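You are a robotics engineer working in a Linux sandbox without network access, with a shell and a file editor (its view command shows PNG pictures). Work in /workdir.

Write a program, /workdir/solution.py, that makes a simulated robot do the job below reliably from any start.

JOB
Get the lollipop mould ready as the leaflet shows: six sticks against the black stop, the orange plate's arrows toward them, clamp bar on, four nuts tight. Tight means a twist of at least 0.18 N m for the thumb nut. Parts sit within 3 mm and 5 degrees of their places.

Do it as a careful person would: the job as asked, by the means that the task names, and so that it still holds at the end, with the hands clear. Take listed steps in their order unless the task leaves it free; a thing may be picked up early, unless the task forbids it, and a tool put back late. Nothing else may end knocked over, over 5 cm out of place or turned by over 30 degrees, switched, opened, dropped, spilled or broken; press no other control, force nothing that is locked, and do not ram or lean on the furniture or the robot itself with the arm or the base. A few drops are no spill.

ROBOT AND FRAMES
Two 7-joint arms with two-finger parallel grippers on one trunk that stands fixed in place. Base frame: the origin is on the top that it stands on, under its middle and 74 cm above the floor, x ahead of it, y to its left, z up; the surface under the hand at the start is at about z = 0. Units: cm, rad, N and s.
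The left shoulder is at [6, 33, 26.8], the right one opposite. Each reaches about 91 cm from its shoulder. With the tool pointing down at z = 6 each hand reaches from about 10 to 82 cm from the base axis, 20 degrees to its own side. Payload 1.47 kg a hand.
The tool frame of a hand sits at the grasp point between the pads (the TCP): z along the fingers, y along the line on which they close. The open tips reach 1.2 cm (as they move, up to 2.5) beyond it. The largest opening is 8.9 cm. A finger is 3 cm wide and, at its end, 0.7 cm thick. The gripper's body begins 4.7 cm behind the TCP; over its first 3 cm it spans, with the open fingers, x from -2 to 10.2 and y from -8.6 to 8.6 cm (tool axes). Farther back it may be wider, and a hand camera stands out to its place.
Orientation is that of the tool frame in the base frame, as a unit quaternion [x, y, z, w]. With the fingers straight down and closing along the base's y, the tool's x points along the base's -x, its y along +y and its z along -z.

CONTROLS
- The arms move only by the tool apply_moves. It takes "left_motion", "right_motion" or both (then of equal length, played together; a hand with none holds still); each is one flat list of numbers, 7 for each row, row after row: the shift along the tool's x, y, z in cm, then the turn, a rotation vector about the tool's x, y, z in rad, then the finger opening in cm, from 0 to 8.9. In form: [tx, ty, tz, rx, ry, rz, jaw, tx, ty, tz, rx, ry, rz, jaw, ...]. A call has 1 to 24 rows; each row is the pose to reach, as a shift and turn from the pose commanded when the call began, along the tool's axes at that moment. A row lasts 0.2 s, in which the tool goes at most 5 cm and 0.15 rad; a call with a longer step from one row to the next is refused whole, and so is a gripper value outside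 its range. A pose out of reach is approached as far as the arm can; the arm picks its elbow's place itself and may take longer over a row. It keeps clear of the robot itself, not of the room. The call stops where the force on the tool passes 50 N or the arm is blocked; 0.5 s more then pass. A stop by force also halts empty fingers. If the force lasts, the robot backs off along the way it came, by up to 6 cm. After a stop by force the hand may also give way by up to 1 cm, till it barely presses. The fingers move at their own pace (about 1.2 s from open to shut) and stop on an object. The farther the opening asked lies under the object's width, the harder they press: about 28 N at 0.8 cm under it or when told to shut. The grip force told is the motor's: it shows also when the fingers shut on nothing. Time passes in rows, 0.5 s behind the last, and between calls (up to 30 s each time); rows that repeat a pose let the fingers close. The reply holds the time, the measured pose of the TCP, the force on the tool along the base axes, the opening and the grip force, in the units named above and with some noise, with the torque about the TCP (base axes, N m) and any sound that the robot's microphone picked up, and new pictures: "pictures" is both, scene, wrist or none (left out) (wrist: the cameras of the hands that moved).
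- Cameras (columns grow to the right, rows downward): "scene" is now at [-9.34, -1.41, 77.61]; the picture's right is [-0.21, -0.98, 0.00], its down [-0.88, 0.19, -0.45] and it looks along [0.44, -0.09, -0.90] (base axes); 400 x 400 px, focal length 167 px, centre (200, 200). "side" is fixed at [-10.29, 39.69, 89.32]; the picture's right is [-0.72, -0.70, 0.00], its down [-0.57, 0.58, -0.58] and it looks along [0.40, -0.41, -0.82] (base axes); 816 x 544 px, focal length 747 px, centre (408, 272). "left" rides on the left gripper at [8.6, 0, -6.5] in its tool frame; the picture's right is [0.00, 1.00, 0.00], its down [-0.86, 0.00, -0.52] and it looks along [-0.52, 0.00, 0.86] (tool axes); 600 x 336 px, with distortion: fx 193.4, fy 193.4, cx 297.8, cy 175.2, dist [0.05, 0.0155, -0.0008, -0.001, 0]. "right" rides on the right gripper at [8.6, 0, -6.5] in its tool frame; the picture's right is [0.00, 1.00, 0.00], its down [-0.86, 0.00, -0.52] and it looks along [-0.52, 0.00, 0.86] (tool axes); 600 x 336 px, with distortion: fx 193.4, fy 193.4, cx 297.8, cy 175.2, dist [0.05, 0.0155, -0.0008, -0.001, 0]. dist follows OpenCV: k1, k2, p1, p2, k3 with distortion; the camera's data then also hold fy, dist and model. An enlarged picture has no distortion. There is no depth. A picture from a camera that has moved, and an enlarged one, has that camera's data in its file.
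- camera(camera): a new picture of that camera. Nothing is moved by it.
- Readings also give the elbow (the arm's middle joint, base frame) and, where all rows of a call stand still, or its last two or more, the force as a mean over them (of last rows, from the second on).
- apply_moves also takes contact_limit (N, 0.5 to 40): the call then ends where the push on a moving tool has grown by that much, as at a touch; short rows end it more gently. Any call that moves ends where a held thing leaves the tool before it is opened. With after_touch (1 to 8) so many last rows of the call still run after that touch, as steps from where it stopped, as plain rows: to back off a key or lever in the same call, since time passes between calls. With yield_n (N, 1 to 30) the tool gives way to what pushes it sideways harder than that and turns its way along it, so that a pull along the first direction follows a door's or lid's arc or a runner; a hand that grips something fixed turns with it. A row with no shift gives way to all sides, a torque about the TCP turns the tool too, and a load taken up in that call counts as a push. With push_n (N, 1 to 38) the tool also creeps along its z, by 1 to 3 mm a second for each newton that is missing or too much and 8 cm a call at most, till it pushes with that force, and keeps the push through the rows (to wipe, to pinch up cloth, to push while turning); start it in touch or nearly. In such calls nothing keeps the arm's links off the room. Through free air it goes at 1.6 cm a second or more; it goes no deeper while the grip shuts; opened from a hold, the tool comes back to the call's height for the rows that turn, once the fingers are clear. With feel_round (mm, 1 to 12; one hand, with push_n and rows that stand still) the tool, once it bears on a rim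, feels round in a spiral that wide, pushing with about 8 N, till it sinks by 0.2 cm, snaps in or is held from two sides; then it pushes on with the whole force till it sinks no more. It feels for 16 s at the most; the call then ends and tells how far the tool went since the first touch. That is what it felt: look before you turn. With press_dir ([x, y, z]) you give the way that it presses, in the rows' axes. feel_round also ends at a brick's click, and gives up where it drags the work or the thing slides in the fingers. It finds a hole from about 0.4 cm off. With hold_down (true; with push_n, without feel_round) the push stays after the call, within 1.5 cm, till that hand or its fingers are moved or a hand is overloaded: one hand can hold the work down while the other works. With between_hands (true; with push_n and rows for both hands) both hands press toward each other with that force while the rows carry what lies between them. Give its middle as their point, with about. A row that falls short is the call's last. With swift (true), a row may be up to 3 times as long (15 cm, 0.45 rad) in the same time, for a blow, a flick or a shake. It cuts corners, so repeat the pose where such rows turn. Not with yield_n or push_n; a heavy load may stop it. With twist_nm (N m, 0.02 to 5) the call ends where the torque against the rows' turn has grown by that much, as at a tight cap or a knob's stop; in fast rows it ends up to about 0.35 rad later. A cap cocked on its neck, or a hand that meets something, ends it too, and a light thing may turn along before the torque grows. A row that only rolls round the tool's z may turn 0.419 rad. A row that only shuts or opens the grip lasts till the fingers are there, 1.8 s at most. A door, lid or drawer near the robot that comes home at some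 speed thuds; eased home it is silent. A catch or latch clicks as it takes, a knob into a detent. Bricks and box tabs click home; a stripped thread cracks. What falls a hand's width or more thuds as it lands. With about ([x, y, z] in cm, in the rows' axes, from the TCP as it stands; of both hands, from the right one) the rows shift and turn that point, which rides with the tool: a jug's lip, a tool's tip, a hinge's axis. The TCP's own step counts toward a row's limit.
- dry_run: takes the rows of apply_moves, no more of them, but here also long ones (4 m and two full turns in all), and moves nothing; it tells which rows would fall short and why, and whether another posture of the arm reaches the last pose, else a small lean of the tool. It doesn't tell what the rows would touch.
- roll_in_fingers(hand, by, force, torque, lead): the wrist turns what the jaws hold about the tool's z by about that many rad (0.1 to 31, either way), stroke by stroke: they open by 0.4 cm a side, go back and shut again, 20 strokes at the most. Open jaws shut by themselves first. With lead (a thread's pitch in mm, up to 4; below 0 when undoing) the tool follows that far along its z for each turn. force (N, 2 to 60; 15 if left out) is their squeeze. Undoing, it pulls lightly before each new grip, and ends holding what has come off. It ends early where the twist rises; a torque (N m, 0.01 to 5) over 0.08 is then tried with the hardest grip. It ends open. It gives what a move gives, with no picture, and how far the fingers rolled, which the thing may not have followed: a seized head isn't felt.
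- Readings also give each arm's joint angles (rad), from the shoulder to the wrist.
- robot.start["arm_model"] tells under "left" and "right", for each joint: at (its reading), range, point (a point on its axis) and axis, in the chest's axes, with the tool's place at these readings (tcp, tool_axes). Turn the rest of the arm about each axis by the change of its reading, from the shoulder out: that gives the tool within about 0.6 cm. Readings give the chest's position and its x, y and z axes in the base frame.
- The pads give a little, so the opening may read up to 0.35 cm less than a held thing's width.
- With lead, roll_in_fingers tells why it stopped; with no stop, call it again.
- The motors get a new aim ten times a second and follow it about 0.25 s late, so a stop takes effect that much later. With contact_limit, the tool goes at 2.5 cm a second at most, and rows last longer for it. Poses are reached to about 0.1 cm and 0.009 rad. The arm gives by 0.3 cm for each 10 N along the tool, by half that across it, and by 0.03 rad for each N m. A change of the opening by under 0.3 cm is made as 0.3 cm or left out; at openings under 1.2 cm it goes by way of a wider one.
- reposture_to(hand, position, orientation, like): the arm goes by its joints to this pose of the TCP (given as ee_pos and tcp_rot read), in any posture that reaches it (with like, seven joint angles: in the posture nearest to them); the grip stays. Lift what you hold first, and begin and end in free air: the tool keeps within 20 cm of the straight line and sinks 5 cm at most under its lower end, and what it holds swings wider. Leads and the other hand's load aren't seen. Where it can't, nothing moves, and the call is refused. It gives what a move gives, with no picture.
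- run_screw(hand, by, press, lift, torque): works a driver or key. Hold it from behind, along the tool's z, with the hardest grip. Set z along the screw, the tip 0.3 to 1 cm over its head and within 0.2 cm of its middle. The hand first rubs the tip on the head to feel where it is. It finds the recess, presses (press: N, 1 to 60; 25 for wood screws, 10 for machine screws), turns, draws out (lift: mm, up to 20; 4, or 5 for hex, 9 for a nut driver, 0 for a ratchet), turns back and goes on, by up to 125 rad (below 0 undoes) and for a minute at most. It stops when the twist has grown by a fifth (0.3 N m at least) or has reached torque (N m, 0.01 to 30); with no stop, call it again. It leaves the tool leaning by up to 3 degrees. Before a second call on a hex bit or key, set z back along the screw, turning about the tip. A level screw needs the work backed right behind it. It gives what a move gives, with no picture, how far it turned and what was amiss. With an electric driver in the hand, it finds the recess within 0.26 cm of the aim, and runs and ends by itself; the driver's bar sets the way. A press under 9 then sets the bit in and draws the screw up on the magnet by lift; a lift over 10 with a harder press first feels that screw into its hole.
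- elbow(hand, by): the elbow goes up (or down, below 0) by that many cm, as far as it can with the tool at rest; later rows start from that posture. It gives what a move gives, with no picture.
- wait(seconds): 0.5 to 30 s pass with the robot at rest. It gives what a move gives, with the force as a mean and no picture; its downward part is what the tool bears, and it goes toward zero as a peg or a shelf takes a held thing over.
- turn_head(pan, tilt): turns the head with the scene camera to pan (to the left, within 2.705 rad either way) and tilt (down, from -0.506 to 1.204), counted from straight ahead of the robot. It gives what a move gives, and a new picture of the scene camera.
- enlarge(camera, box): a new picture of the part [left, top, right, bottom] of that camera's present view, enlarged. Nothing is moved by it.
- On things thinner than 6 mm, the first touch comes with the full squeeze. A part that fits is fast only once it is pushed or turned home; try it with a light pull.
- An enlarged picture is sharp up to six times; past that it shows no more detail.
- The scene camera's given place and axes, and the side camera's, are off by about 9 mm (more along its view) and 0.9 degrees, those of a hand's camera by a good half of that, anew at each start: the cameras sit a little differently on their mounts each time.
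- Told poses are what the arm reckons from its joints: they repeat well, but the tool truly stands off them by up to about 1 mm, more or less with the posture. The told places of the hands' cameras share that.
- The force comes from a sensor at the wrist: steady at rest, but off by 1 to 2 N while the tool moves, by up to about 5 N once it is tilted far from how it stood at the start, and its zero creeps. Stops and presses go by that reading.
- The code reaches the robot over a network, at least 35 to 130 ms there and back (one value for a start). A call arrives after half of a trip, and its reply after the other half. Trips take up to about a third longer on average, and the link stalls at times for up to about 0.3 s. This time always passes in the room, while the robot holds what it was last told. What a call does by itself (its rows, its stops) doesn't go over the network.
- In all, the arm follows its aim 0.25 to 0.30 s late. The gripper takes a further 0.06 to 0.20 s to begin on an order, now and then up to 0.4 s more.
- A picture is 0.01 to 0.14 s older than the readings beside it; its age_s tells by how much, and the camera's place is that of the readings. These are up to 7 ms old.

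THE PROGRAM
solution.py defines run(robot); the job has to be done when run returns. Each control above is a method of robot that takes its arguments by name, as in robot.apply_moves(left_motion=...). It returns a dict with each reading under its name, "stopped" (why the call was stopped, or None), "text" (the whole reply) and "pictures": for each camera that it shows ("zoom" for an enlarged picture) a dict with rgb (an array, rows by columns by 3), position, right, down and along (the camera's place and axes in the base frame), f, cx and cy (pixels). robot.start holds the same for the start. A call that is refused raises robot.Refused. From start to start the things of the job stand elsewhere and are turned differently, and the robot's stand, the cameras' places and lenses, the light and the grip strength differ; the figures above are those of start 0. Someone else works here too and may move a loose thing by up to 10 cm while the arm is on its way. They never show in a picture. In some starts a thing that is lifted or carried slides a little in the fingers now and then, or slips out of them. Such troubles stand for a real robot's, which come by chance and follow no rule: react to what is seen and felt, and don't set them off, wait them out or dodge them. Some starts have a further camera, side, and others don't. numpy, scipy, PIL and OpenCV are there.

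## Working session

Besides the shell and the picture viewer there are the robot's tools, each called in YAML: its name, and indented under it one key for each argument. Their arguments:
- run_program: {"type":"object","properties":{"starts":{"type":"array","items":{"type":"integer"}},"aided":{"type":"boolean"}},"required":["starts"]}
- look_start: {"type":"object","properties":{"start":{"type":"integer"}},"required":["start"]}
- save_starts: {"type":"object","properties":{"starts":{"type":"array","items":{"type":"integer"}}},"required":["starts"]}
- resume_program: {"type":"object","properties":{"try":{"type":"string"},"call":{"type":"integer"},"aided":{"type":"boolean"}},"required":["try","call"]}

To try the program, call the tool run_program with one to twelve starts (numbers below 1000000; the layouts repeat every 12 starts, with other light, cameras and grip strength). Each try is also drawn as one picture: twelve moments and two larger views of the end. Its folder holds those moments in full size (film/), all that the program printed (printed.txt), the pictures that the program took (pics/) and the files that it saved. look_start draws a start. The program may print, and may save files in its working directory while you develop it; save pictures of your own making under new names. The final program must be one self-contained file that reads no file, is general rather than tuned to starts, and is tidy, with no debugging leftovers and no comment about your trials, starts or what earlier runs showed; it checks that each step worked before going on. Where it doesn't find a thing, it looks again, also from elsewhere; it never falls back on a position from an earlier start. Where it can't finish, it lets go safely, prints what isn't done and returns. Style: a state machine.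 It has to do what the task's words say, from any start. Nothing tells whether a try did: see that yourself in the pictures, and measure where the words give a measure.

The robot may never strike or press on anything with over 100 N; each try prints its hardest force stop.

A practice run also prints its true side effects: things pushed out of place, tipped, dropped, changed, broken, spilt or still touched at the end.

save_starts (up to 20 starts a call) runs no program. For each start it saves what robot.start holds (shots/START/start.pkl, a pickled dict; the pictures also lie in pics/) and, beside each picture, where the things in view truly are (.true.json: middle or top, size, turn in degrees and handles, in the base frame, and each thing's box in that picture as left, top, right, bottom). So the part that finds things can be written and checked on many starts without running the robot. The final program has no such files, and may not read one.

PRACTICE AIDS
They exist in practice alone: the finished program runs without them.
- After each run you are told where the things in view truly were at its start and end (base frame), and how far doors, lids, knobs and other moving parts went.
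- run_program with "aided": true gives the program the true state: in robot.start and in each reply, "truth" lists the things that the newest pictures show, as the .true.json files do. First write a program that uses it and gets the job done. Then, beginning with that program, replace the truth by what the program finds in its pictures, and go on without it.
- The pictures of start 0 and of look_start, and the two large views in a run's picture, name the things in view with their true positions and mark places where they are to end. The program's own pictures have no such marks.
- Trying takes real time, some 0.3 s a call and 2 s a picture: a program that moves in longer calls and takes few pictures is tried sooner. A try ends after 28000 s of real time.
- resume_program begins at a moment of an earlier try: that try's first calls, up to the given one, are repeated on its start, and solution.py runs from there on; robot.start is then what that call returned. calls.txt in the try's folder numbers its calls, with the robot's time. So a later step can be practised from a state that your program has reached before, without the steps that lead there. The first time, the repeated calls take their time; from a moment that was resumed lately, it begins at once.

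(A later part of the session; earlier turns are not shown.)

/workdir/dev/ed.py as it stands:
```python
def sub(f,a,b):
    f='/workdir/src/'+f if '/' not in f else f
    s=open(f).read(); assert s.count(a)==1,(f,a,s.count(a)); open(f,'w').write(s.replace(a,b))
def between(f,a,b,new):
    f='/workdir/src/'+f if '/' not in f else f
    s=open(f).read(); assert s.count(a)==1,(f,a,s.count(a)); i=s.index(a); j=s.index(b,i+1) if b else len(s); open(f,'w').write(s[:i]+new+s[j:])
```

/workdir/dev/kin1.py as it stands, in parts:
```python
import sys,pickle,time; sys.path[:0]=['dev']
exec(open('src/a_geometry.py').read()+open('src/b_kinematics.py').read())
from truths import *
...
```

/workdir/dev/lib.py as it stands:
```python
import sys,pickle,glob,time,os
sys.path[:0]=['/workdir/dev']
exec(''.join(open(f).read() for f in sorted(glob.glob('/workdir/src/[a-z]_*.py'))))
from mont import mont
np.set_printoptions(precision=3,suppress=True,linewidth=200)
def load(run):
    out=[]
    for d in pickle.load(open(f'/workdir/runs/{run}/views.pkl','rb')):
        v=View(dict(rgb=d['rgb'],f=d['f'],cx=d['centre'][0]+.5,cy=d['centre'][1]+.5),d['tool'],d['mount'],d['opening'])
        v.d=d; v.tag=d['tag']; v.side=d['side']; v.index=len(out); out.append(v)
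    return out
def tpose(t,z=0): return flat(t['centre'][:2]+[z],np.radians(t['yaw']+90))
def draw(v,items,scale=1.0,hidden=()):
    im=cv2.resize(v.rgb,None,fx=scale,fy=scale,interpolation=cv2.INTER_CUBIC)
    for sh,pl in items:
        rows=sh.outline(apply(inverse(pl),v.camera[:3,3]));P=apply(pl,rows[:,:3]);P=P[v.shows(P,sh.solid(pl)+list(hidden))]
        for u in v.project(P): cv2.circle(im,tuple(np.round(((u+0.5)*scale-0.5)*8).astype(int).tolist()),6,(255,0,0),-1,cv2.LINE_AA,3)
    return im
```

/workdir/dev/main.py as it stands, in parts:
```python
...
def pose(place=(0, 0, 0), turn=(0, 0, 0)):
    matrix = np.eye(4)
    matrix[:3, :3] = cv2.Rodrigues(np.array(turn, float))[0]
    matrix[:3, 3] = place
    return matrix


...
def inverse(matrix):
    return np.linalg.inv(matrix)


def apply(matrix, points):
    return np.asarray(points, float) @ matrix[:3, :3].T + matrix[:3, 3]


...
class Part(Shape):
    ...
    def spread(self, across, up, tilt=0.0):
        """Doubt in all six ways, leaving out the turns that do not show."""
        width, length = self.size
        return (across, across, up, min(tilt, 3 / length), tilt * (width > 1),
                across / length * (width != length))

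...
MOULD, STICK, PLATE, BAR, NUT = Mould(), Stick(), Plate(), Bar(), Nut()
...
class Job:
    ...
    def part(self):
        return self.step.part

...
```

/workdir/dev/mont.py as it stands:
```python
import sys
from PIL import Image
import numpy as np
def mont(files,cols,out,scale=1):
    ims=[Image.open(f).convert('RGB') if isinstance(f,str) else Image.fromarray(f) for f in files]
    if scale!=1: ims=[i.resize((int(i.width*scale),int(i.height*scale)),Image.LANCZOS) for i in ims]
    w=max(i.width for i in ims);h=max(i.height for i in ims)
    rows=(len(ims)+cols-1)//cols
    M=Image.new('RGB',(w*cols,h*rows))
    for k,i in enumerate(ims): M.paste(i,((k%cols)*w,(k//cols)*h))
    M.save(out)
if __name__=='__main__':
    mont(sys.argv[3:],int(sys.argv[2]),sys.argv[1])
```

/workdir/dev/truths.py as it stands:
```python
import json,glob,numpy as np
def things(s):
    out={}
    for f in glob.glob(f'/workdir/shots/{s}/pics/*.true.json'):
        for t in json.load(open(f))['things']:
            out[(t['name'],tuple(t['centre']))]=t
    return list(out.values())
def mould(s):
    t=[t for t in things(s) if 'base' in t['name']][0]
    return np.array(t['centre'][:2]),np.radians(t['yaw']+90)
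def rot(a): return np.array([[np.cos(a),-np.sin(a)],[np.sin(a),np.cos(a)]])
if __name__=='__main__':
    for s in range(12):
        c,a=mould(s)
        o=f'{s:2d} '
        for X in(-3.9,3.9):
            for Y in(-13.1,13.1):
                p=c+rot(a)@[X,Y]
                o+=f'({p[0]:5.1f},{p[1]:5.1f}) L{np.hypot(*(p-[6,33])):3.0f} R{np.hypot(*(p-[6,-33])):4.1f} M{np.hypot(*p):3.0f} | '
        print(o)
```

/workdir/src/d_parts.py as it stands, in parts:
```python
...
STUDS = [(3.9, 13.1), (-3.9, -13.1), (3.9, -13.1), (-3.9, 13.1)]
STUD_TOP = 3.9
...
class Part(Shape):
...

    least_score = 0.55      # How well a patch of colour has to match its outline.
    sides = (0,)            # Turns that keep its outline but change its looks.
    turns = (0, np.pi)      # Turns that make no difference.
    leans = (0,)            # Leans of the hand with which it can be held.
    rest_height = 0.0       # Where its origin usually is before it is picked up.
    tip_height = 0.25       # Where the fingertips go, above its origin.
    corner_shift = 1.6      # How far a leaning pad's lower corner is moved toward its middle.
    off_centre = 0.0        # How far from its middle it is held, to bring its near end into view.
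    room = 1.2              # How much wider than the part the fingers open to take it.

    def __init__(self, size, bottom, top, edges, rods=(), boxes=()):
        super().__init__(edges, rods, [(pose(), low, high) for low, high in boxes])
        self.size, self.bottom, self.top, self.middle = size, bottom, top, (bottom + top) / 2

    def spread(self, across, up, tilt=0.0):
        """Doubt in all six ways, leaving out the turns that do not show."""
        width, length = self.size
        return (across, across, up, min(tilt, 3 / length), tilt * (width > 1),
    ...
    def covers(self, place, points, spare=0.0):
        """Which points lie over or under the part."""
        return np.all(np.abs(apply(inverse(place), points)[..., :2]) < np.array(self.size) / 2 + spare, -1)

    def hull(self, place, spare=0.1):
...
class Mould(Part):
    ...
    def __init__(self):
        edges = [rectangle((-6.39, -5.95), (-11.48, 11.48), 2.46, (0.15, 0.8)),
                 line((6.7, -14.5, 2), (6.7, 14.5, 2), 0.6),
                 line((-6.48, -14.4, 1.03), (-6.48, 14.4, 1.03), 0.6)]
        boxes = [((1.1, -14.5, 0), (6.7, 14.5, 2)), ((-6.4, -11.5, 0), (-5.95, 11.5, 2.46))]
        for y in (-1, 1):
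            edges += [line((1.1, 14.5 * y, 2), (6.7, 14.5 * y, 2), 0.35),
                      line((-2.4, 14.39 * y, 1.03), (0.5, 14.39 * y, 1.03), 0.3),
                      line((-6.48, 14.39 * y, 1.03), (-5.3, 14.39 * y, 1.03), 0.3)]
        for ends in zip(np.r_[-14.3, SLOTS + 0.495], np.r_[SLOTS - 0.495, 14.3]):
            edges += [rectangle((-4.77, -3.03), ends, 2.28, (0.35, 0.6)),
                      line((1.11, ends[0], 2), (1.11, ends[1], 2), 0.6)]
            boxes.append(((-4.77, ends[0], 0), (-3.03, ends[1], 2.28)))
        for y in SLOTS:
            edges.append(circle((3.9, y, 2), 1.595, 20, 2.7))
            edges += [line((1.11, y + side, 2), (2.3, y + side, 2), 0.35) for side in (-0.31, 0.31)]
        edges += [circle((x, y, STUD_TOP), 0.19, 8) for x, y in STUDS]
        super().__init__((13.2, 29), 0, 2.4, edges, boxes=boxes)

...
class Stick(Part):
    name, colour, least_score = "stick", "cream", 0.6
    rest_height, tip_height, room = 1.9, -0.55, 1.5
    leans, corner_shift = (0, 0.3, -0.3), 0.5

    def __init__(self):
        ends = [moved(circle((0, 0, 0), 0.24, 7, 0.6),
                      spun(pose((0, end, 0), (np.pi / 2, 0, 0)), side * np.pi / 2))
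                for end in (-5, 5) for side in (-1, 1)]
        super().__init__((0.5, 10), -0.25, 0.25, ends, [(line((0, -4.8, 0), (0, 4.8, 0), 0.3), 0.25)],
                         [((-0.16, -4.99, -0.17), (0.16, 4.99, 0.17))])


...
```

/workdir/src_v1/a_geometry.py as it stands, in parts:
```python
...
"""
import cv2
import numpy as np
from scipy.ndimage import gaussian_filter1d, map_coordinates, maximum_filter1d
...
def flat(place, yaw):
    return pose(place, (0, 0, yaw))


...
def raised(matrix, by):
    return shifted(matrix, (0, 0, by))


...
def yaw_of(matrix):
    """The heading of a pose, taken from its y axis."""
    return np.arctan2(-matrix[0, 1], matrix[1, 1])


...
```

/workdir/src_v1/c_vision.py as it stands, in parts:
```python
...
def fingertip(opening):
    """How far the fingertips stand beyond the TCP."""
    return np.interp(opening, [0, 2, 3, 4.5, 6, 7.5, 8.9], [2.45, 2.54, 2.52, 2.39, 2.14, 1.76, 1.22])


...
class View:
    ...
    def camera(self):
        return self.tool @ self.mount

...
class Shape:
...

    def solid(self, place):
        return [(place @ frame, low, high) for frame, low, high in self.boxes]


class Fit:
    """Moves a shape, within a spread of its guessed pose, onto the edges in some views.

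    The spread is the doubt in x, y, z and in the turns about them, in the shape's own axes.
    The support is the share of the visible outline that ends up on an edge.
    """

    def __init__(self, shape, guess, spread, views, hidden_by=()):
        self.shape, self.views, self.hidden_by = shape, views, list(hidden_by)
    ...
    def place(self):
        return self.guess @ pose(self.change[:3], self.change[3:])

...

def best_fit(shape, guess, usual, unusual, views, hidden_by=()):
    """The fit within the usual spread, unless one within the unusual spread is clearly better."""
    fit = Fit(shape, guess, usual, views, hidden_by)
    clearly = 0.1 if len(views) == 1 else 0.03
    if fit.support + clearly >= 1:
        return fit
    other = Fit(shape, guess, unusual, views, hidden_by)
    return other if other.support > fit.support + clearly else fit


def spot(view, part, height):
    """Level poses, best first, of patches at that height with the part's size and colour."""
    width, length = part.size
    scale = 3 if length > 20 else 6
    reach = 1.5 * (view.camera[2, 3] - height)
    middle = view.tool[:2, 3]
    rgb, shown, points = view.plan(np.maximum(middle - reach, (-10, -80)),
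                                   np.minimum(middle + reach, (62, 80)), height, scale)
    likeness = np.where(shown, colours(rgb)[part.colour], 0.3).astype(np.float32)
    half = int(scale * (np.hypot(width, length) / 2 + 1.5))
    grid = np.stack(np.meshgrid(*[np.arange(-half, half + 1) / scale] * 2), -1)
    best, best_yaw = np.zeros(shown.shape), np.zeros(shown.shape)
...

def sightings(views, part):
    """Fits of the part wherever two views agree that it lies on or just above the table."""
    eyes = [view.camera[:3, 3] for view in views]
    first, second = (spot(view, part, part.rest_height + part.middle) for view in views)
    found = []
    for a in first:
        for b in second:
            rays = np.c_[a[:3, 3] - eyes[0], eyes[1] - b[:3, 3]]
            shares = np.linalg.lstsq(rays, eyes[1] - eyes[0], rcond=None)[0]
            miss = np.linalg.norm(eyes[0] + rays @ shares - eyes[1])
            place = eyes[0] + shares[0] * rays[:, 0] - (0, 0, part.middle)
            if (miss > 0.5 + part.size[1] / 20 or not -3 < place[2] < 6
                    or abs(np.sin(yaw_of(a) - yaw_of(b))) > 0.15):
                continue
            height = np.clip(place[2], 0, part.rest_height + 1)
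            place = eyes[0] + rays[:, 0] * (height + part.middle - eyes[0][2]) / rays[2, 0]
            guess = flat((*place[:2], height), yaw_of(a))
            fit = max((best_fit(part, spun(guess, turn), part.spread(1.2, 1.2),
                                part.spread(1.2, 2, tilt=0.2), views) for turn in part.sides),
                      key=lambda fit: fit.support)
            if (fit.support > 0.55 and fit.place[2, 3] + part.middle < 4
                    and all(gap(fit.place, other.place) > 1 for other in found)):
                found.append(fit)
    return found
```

View /workdir/dev/m1.png

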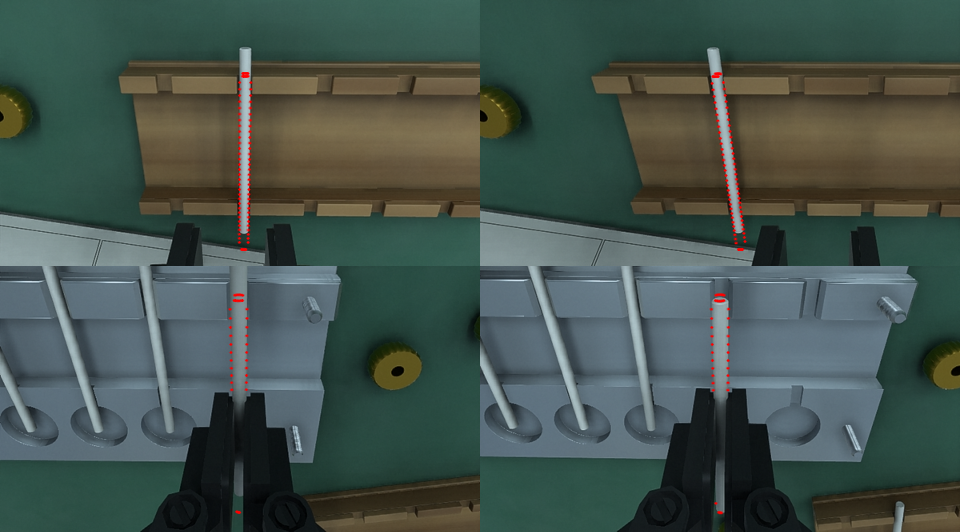

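```bash
cd /workdir; rm -rf src_v2; cp -r src src_v2; cd dev; cat > e1.py <<'E'
from ed import *
# --- vision
sub('c_vision.py','''    def solid(self, place):
        return [(place @ frame, low, high) for frame, low, high in self.boxes]
''','''    def solid(self, place):
        return [(place @ frame, low, high) for frame, low, high in self.boxes]

    def height_at(self, points):
        """How high the boxes stand at each point; 0 beside them."""
        heights = np.zeros(points.shape[:-1])
        for frame, low, high in self.boxes:
            local = apply(inverse(frame), points)[..., :2]
            inside = np.all((local > low[:2]) & (local < high[:2]), -1)
            heights = np.maximum(heights, inside * (frame[2, 3] + high[2]))
        return heights
''')
between('c_vision.py','def best_fit(','def spot(','''def best_fit(shape, guess, usual, unusual, views, hidden_by=()):
    """The fit within the usual spread, unless one within the unusual spread is clearly better.

    Only its small ends tell where a rod is along its axis, so it is also tried at every place.
    """
    def better(fit, others):
        if fit.support + clearly >= 1:
            return fit
        other = max((Fit(shape, *start, views, hidden_by) for start in others),
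                    key=lambda other: other.support)
        return other if other.support > fit.support + clearly else fit

    clearly = 0.1 if len(views) == 1 else 0.03
    fit = better(Fit(shape, guess, usual, views, hidden_by), [(guess, unusual)])
    if shape is STICK:
        close = np.minimum(unusual, (0.05, 0.15, 0.1, 0.02, 0, 0.01))
        fit = better(fit, [(fit.place @ pose((0, y, 0)), close) for y in np.arange(-2, 2.1, 0.25)])
    return fit


''')
E
python3 e1.py; cat > x3.py <<'E'
from lib import *
def tr(v,place):
    T=[t for t in v.d['truth'] if 'lollipop stick' in t['name']]
    t=min(T,key=lambda t:np.linalg.norm(t['centre']-place[:3,3])); return apply(inverse(place),t['centre']).round(2)
for run in ['016_start24','016_start34','016_start28']:
    V=load(run)
    for v in V:
        if v.tag.startswith('stick') and v.d['fits'] and v.d['fits'][0]['name']=='stick' and v.d['fits'][0]['views'][0]==v.index and 'survey' not in v.tag:
            f=v.d['fits'][0]; views=[V[i] for i in f['views']]; t=time.time()
            if 'approach' in v.tag: fit=best_fit(STICK,f['guess'],STICK.spread(1.0,0.4),STICK.spread(1.3,1.5,0.2),views)
            elif 'grip' in v.tag: fit=best_fit(STICK,f['guess'],(0.2,0.15,0,0,0,0.01),(0.2,0.5,0,0,0,0.01),views)
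            else: fit=best_fit(STICK,f['guess'],STICK.spread(0.4,0.3),STICK.spread(1.2,1.5,0.15),views,f['hidden'])
            print(run[4:],v.index,v.tag,f"{f['support']:.2f}->{fit.support:.2f}",apply(inverse(f['place']),fit.place[:3,3]).round(2),'true',tr(views[-1],fit.place),f'{time.time()-t:.1f}s')
E
python3 x3.py | tr -s ' '
```

```text
start24 8 stick 1:approach 0.97->0.97 [0. 0. 0.] true [-0.09 0.08 -0.04] 0.4s
start24 10 stick 1:measure_grip 0.66->0.85 [ 0. 0.03 -0. ] true [-0.11 0.06 0.07] 0.1s
start24 12 stick 1:check_place 0.82->0.82 [0. 0. 0.] true [-0.09 0.1 0.03] 0.4s
start24 14 stick 2:approach 0.99->0.99 [ 0. -0. 0.] true [-0.12 0.12 0.01] 0.0s
start24 16 stick 2:measure_grip 0.90->0.90 [ 0. -0.01 0. ] true [-0.17 0.1 0.06] 0.1s
start24 18 stick 2:check_place 0.80->0.80 [0. 0. 0.] true [-0.13 0.13 0.02] 0.4s
start24 20 stick 3:approach 0.98->0.98 [-0. 0. 0.] true [-0.17 0.13 0.03] 0.0s
start24 22 stick 3:measure_grip 0.76->0.74 [ 0. -0.21 0. ] true [-0.16 0.24 0.14] 0.1s
start24 24 stick 3:check_place 0.79->0.79 [-0. 0. 0.] true [-0.18 0.15 0.06] 0.4s
start24 26 stick 4:approach 0.98->0.98 [0. 0. 0.] true [-0.12 0.16 -0.02] 0.0s
start24 28 stick 4:measure_grip 0.88->0.85 [ 0. -0.01 0. ] true [-0.13 0.12 -0. ] 0.1s
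start24 30 stick 4:check_place 0.77->0.81 [-0.01 -0.02 0.04] true [-0.11 0.18 -0.06] 0.4s
start24 32 stick 5:approach 0.98->0.98 [0. 0. 0.] true [ 0. -0.07 -0.08] 0.0s
start24 34 stick 5:measure_grip 0.44->0.75 [-0. 0.06 -0. ] true [ 0.08 -0.04 -0.01] 0.1s
start24 36 stick 5:check_place 0.81->0.81 [-0. 0. 0.] true [ 0.01 -0.12 0.04] 0.5s
start24 38 stick 6:approach 0.73->0.97 [ 0. -1.16 -0.01] true [ 0.06 -0.04 -0.09] 0.4s
start24 40 stick 6:measure_grip 0.29->0.68 [ 0. -1.17 0. ] true [ 0. 0.01 -0.04] 0.1s
start24 42 stick 6:check_place 0.55->0.70 [-0.01 -1.55 0.02] true [ 0.09 -0.09 -0.15] 0.5s
start24 44 stick 6:approach 0.63->0.87 [ 0.01 0.08 -0.33] true [-0.19 0.13 -0.09] 0.4s
start24 48 stick 6:approach 0.68->0.79 [ 0.02 0.04 -0.3 ] true [-0.13 0.08 -0.12] 0.4s
start34 13 stick 1:approach 0.98->0.98 [0. 0. 0.] true [ 0.12 -0. 0.05] 0.0s
start34 15 stick 1:measure_grip 0.72->0.80 [ 0. -0.02 0. ] true [ 0.14 -0.02 0.01] 0.1s
start34 17 stick 1:check_place 0.81->0.81 [-0. 0. 0.] true [0.31 0.01 0.06] 0.4s
start34 19 stick 2:approach 0.96->0.96 [-0. 0. 0.] true [ 0.33 -0.05 0.05] 0.4s
start34 21 stick 2:measure_grip 0.52->0.71 [-0. -0.05 0. ] true [0.05 0.04 0.08] 0.1s
start34 23 stick 2:check_place 0.78->0.78 [0. 0. 0.] true [ 0.05 -0.05 0.09] 0.4s
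start34 25 stick 3:approach 0.95->0.95 [0. 0. 0.] true [ 0.27 0.01 -0.01] 0.4s
start34 27 stick 3:measure_grip 0.34->0.87 [-0.5 -0.25 -0. ] true [0.38 0.2 0.04] 0.1s
start34 29 stick 3:check_place 0.84->0.84 [0. 0. 0.] true [0.31 0.01 0.1 ] 0.4s
start34 31 stick 4:approach 0.96->0.96 [0. 0. 0.] true [ 0.35 -0.03 0.02] 0.4s
start34 33 stick 4:measure_grip 0.72->0.94 [-0. -0.04 0. ] true [ 0.01 -0.05 0.05] 0.0s
start34 35 stick 4:check_place 0.83->0.83 [0. 0. 0.] true [ 0.03 -0.1 0.14] 0.5s
start34 37 stick 5:approach 0.99->0.99 [0. 0. 0.] true [ 0.3 -0.04 -0.04] 0.0s
start34 39 stick 5:measure_grip 0.61->0.83 [-0.01 -0.03 0. ] true [-0.03 0.02 0.01] 0.1s
start34 41 stick 5:check_place 0.82->0.86 [ 0. 0. -0.03] true [ 0.04 -0.08 0.2 ] 0.5s
start34 43 stick 6:approach 0.74->0.96 [-0. -0.84 -0.01] true [ 0.32 0.02 -0.03] 0.3s
start34 45 stick 6:measure_grip 0.48->0.86 [-0. -1. -0.] true [0.02 0.19 0.01] 0.1s
start34 47 stick 6:check_place 0.48->0.96 [-0.1 -0.5 -1.78] true [ 0.15 -1.36 1.84] 0.4s
start28 11 stick 1:approach 0.97->0.97 [ 0. -0. 0.] true [-0.03 -0.17 -0.03] 0.4s
start28 13 stick 1:measure_grip 0.50->0.92 [-0. 0.11 -0. ] true [ 0.02 -0.1 0.07] 0.0s
start28 15 stick 1:check_place 0.64->0.81 [-0.02 0.09 -0.15] true [-0.1 -0.1 0.04] 0.4s
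start28 17 stick 1:approach 0.76->0.83 [0. 0.01 0.13] true [-0.11 -0.13 0.02] 0.4s
start28 21 stick 1:approach 0.65->0.79 [-0. -0.07 0.1 ] true [-0.12 -0.06 -0.1 ] 0.5s
```

```bash
cd /workdir/dev; cat > x2.py <<'E'
from lib import *
V=load('016_start34')
ims=[]
f=V[47].d['fits'][0]; views=[V[47],V[48]]
fit=best_fit(STICK,f['guess'],STICK.spread(0.4,0.3),STICK.spread(1.2,1.5,0.15),views,f['hidden'])
for v in views: ims.append(draw(v,[(STICK,fit.place)],0.8,f['hidden']))
V=load('016_start28')
f=V[15].d['fits'][0]; views=[V[15],V[16]]
fit=best_fit(STICK,f['guess'],STICK.spread(0.4,0.3),STICK.spread(1.2,1.5,0.15),views,f['hidden'])
for v in views: ims.append(draw(v,[(STICK,fit.place)],0.8,f['hidden']))
mont(ims,2,'m1.png')
E
python3 x2.py
```

```text
(no output)
```

View /workdir/dev/m1.png

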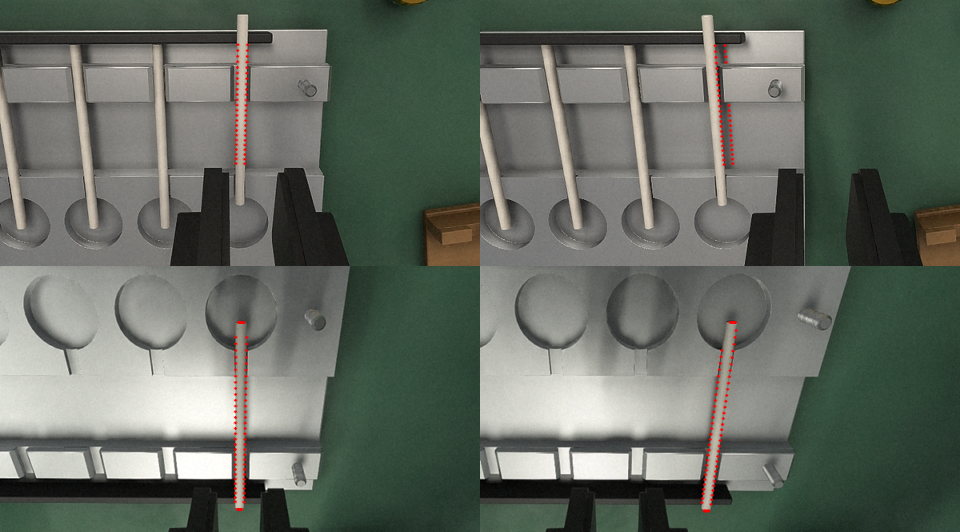

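```bash
cd /workdir/dev; cat > e2.py <<'E'
from ed import *
between('c_vision.py','def best_fit(','def spot(','''def best_fit(shape, guess, usual, unusual, views, hidden_by=(), floor=-np.inf):
    """The fit within the usual spread, unless one within the unusual spread is clearly better.

    The shape's origin cannot lie under the floor.  Only its small ends tell where a stick is
    along its axis, so it is also tried at every place there.
    """
    def fitted(start, spread):
        fit = Fit(shape, start, spread, views, hidden_by)
        fit.support *= fit.place[2, 3] > floor - 0.4
        return fit

    def better(fit, starts, spread):
        if fit.support + clearly >= 1:
            return fit
        other = max((fitted(start, spread) for start in starts), key=lambda other: other.support)
        return other if other.support > fit.support + clearly else fit

    clearly = 0.1 if len(views) == 1 else 0.03
    higher = raised(guess, max(0, floor + 0.7 * unusual[2] - guess[2, 3]))
    fit = better(fitted(guess, usual), [higher], unusual)
    if shape is STICK:
        fit = better(fit, [fit.place @ pose((0, y, 0)) for y in np.arange(-2, 2.1, 0.25)],
                     np.minimum(unusual, (0.05, 0.15, 0.1, 0.02, 0, 0.01)))
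    return fit


''')
between('c_vision.py','def sightings(',None,'''def sightings(views, part, floor):
    """Fits of the part wherever two views agree that it lies on or just above the table."""
    eyes = [view.camera[:3, 3] for view in views]
    first, second = (spot(view, part, part.rest_height + part.middle) for view in views)
    fits = []
    for a, b in product(first, second):
        rays = np.c_[a[:3, 3] - eyes[0], eyes[1] - b[:3, 3]]
        shares = np.linalg.lstsq(rays, eyes[1] - eyes[0], rcond=None)[0]
        miss = np.linalg.norm(eyes[0] + rays @ shares - eyes[1])
        height = eyes[0][2] + shares[0] * rays[2, 0] - part.middle
        if (miss > 0.5 + part.size[1] / 20 or not -3 < height < 6
                or abs(np.sin(yaw_of(a) - yaw_of(b))) > 0.15):
            continue
        guesses = []
        for z in {np.clip(height, 0, part.rest_height + more) for more in (1, 4)}:
            place = eyes[0] + rays[:, 0] * (z + part.middle - eyes[0][2]) / rays[2, 0]
            guesses += [flat((*place[:2], z), yaw_of(a) + turn) for turn in part.sides]
        fits.append(max((best_fit(part, guess, part.spread(1.2, 1.2), part.spread(1.2, 2, 0.2),
                                  views, floor=floor) for guess in guesses),
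                        key=lambda fit: fit.support))
    return [fit for fit in sorted(fits, key=lambda fit: -fit.support)
            if fit.support > 0.55 and fit.place[2, 3] + part.middle < 5]

''')
sub('a_geometry.py','import cv2\n','from itertools import product\n\nimport cv2\n')
sub('c_vision.py','''    return np.interp(opening, [0, 2, 3, 4.5, 6, 7.5, 8.9], [2.45, 2.54, 2.52, 2.39, 2.14, 1.76, 1.22])''',
'''    return np.interp(opening, [0, 2, 3, 4.5, 6, 7.5, 8.9],
                     [2.45, 2.54, 2.52, 2.39, 2.14, 1.76, 1.22])''')
# --- parts
sub('d_parts.py','''        boxes = [((1.1, -14.5, 0), (6.7, 14.5, 2)), ((-6.4, -11.5, 0), (-5.95, 11.5, 2.46))]
''','''        boxes = [((-6.48, -14.39, 0), (6.7, 14.39, 1)), ((1.1, -14.5, 0), (6.7, 14.5, 2)),
                 ((-6.4, -11.5, 0), (-5.95, 11.5, 2.46))]
        boxes += [((x - 0.2, y - 0.2, 0), (x + 0.2, y + 0.2, STUD_TOP - 0.05)) for x, y in STUDS]
''')
sub('d_parts.py','''    off_centre = 0.0        # How far from its middle it is held, to bring its near end into view.
''','''    off_centre = 0.0        # How far from its middle it is held, to bring its near end into view.
    shifts = (0,)           # How far along it the grip may be moved to keep the fingers clear.
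''')
sub('d_parts.py','''    leans, corner_shift = (0, 0.3, -0.3), 0.5
''','''    leans, corner_shift, shifts = (0, 0.3, -0.3), 0.5, np.linspace(-3, 3, 31)
''')
sub('d_parts.py','''        return np.all(np.abs(apply(inverse(place), points)[..., :2]) < np.array(self.size) / 2 + spare, -1)
''','''        local = apply(inverse(place), points)[..., :2]
        return np.all(np.abs(local) < np.array(self.size) / 2 + spare, -1)
''')
E
python3 e2.py; sed -n 1,40p w3.py; cat mock.py | head -80
```

```text
from lib import *
from truths import things
MT=pickle.load(open('mounts.pkl','rb'))
for s in range(12,24):
    V=load(f'009_start{s}'); T=things(s%12)
    for v in V: v.mount=MT[s,v.side]
    o=f'{s} '
    for part,name,side,idx in((MOULD,'mould base','right',(1,2)),(STICK,'lollipop stick','left',(0,1)),(NUT,'thumb nut','left',(0,1)),(PLATE,'top plate','right',(0,1)),(BAR,'clamp bar','right',(0,1))):
        W=[v for v in V if v.side==side]; W=[W[i] for i in idx]
        F=sightings(W,part); tt=[t for t in T if name in t['name']]
        d=[min(np.hypot(*(f.place[:2,3]-t['centre'][:2])) for t in tt) for f in F]
        o+=f'|{part.name[:3]} {sum(x<2 for x in d)} '+' '.join(f'FALSE{f.place[:3,3].round(0)}{f.support:.2f}' for f,x in zip(F,d) if x>=2)
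    print(o)
for run in ['010_start24','010_start31','010_start34']:
    V=[v for v in load(run) if v.tag.endswith('survey')]
    for a,b in list(zip(V[::2],V[1::2]))[1::2]:
        F=sightings([a,b],STICK)
        print(run,a.index,a.side[0],' '.join(f'{f.place[:3,3].round(1)}{f.support:.2f}' for f in F).replace('  ',' '))
import lib,sys
from lib import *
from truths import things
class Refused(Exception): pass
class Mock:
    Refused=Refused
    def __init__(s,n):
        s.start=pickle.load(open(f'/workdir/shots/{n}/start.pkl','rb')); s.t=0; s.log=[]
        s.ch={h:Chain(s.start['arm_model'][h],np.array(s.start['chest position'])) for h in('left','right')}
        s.q={h:np.array(s.start[h+'_joint angles']) for h in s.ch}; s.w={h:8.9 for h in s.ch}; s.tz=0; s.turn=0; s.n={'r':0,'a':0,'short':0}
    def T(s,h): return s.ch[h].forward(s.q[h][None])[2][0]
    def rep(s,stopped=None):
        r={'stopped':stopped,'text':''}
        for h in s.ch:
            T=s.T(h); r.update({h+'_ee_pos':T[:3,3],h+'_tcp_rot':Rotation.from_matrix(T[:3,:3]).as_quat(),h+'_joint angles':s.q[h],h+'_grip_width':s.w[h],h+'_contact_force':[0,0,0],h+'_wrist_torque':[0,0,s.tz]})
        return r
    def play(s,kw,check):
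        h='left' if 'left_motion' in kw else 'right'; rows=np.reshape(kw[h+'_motion'],(-1,7)); T=s.T(h); q=s.q[h]; A=pose(kw.get('about',(0,0,0))); last=T; ok=True
        assert len(rows)<=24,len(rows)
        for r in rows:
            G=T@A@pose(r[:3],r[3:6])@inverse(A)
            if check: assert gap(G,last)<5.001 and angle_between(G,last)<(0.419 if abs(r[3])+abs(r[4])<1e-9 else 0.1501),(gap(G,last),angle_between(G,last))
            last=G; q,re=s.ch[h].solve(G[None],q[None],8); q=q[0]; ok&=bool(re[0]) and s.ch[h].slack(q[None])[0]>0
        return h,q,ok,rows
    def wait(s,seconds): s.t+=seconds; return s.rep()
    def dry_run(s,**kw):
        ok=s.play(kw,False)[2]; s.n['short']+=not ok
        return {'text':'ok' if ok else 'short'}
    def apply_moves(s,**kw):
        h,q,ok,rows=s.play(kw,True); s.q[h]=q; s.t+=0.6+0.2*len(rows); s.n['a']+=1
        j=rows[-1,6]; w=s.job.part.size[0] if s.job.todo else 0; s.w[h]=max(j,w) if j<w else j
        if j>2.6: s.tz=0
        if 'twist_nm' in kw:
            s.turn+=np.linalg.norm(rows[-1,3:6])
            if s.turn>40 or kw['twist_nm']>0.15: s.turn=0; return s.rep('torque')
        return s.rep()
    def reposture_to(s,hand,position,like,orientation):
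        q=np.array(like); s.t+=0.6+np.abs(q-s.q[hand]).max()/0.75; s.q[hand]=q; s.n['r']+=1; return s.rep()
class FFit:
    def __init__(s,shape,guess,*a,**k): s.place=guess; s.support=1
lib.Fit=FFit
class FView:
    def plan(s,*a): return np.full((8,8,3),(75,100,83),np.uint8),None,np.zeros((8,8,3))+99
    def shows(s,p,b): return np.zeros((8,8),bool)
Arm.look=lambda s,p=None:FView()
Plate.by_arrows=lambda s,p,v:p
def go(n):
    T=things(n%12); r=Mock(n); J=Job(r); r.job=J
    def sight(views,part):
        nm={MOULD:'mould base',STICK:'lollipop stick',PLATE:'top plate',BAR:'clamp bar',NUT:'thumb nut'}[part]
        return [FFit(None,spun(tpose(t,part.rest_height),np.pi/2*(part is STICK))) for t in T if nm in t['name']]
    lib.sightings=sight; lib.true_mount=lambda f,t:(t,J.mould,0)
    o=[]
    cg=J.choose_grip; cs=J.choose_sweep
    def g(h): x=cg(h); o.append(f"{J.step.name[0]}{x[0].side[0].upper()}{lean_of(x[1]):.1f}".replace('-0.0','').replace('0.0','')); return x
    def w(): x=cs(); o.append(f"[{x[0].side[0].upper()}{x[2]:.1f}]"); return x
    rp=J.roomier_place
    def rr(): x=rp(); o.append(f"room {J.room_round(J.mould):.1f}->{J.room_round(x):.1f} {(x-J.mould)[:2,3].round(1)} {yaw_of(x)-yaw_of(J.mould):.2f}"); return x
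    J.roomier_place=rr
    J.choose_grip=g; J.choose_sweep=w
    t0=time.time(); J.run(); print(n,f'sim {r.t:.0f} cpu {time.time()-t0:.0f}',r.n,' '.join(o))
for n in map(int,sys.argv[1:]): go(n)
```

```bash
cd /workdir/dev; cat > x4.py <<'E'
from lib import *
from truths import things
MT=pickle.load(open('mounts.pkl','rb'))
Z={}
for s in range(12,24):
    V=load(f'009_start{s}'); T=things(s%12)
    for v in V: v.mount=MT[s,v.side]
    o=f'{s} '
    for part,name,side,idx in((STICK,'lollipop stick','left',(0,1)),(NUT,'thumb nut','left',(0,1)),(PLATE,'top plate','right',(0,1)),(BAR,'clamp bar','right',(0,1))):
        W=[v for v in V if v.side==side]; W=[W[i] for i in idx]; t0=time.time()
        F=sightings(W,part,-9); tt=[t for t in T if name in t['name']]
        d=[min(np.hypot(*(f.place[:2,3]-t['centre'][:2])) for t in tt) for f in F]
        Z.setdefault(part.name,[]).extend(f.place[2,3]-part.rest_height for f,x in zip(F,d) if x<2)
        o+=f'|{part.name[:3]} {sum(x<2 for x in d)} {time.time()-t0:.0f}s '+' '.join(f'FALSE{f.place[:3,3].round(1)}{f.support:.2f}' for f,x in zip(F,d) if x>=2)
    print(o)
for k,z in Z.items(): print(k,np.percentile(z,[0,5,50,95,100]))
V=[v for v in load('016_start27') if v.tag.endswith('survey') and v.tag.startswith('nut')]
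for a,b in zip(V[::2],V[1::2]):
    print(a.index,a.tag,' '.join(f'{f.place[:3,3].round(1)}{f.support:.2f}' for f in sightings([a,b],NUT,-9)).replace('  ',' '))
E
python3 x4.py
```

```text
12 |sti 6 3s |nut 4 1s |ora 1 1s |cla 1 0s 
13 |sti 10 2s |nut 4 0s |ora 1 1s |cla 1 0s 
14 |sti 5 3s |nut 4 1s |ora 1 1s |cla 1 1s 
15 |sti 8 2s |nut 3 0s |ora 1 1s |cla 1 0s 
16 |sti 8 2s |nut 3 0s |ora 0 0s |cla 0 0s 
17 |sti 10 3s |nut 2 0s |ora 1 1s |cla 1 0s 
18 |sti 6 2s |nut 3 0s |ora 1 1s |cla 1 1s 
19 |sti 9 3s |nut 3 0s |ora 1 1s |cla 0 0s 
20 |sti 12 3s |nut 2 0s |ora 1 1s |cla 1 0s 
21 |sti 5 2s |nut 3 0s |ora 1 1s |cla 0 0s 
22 |sti 10 5s |nut 2 0s |ora 1 1s |cla 0 0s 
23 |sti 14 7s |nut 4 1s |ora 1 1s |cla 1 0s 
stick [-0.213 -0.181  0.079  0.184  0.303]
nut [-0.43  -0.369 -0.008  0.112  0.125]
orange plate [-0.103 -0.096  0.015  0.087  0.088]
clamp bar [-0.273 -0.254 -0.04   0.016  0.019]
71 nut 1:survey [22.9 28.2 -0. ]0.99 [14.8 9.2 0.1]0.98 [ 6.1 11.8 0.1]0.97
73 nut 1:survey [21.7 9.3 -0. ]0.94
93 nut 3:survey [23. 28.1 -0.1]1.00
95 nut 3:survey 
97 nut 3:survey 
99 nut 3:survey [23. 28.2 0. ]1.00 [ 0.6 10.9 0.2]0.99 [19.  4.1 2.9]0.89
103 nut 3:survey [23. 28.1 -0.1]0.99
105 nut 3:survey 
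107 nut 3:survey 
109 nut 3:survey [23. 28.2 0. ]1.00 [ 0.6 10.9 0.2]0.99 [19.  4.1 2.9]0.86
```

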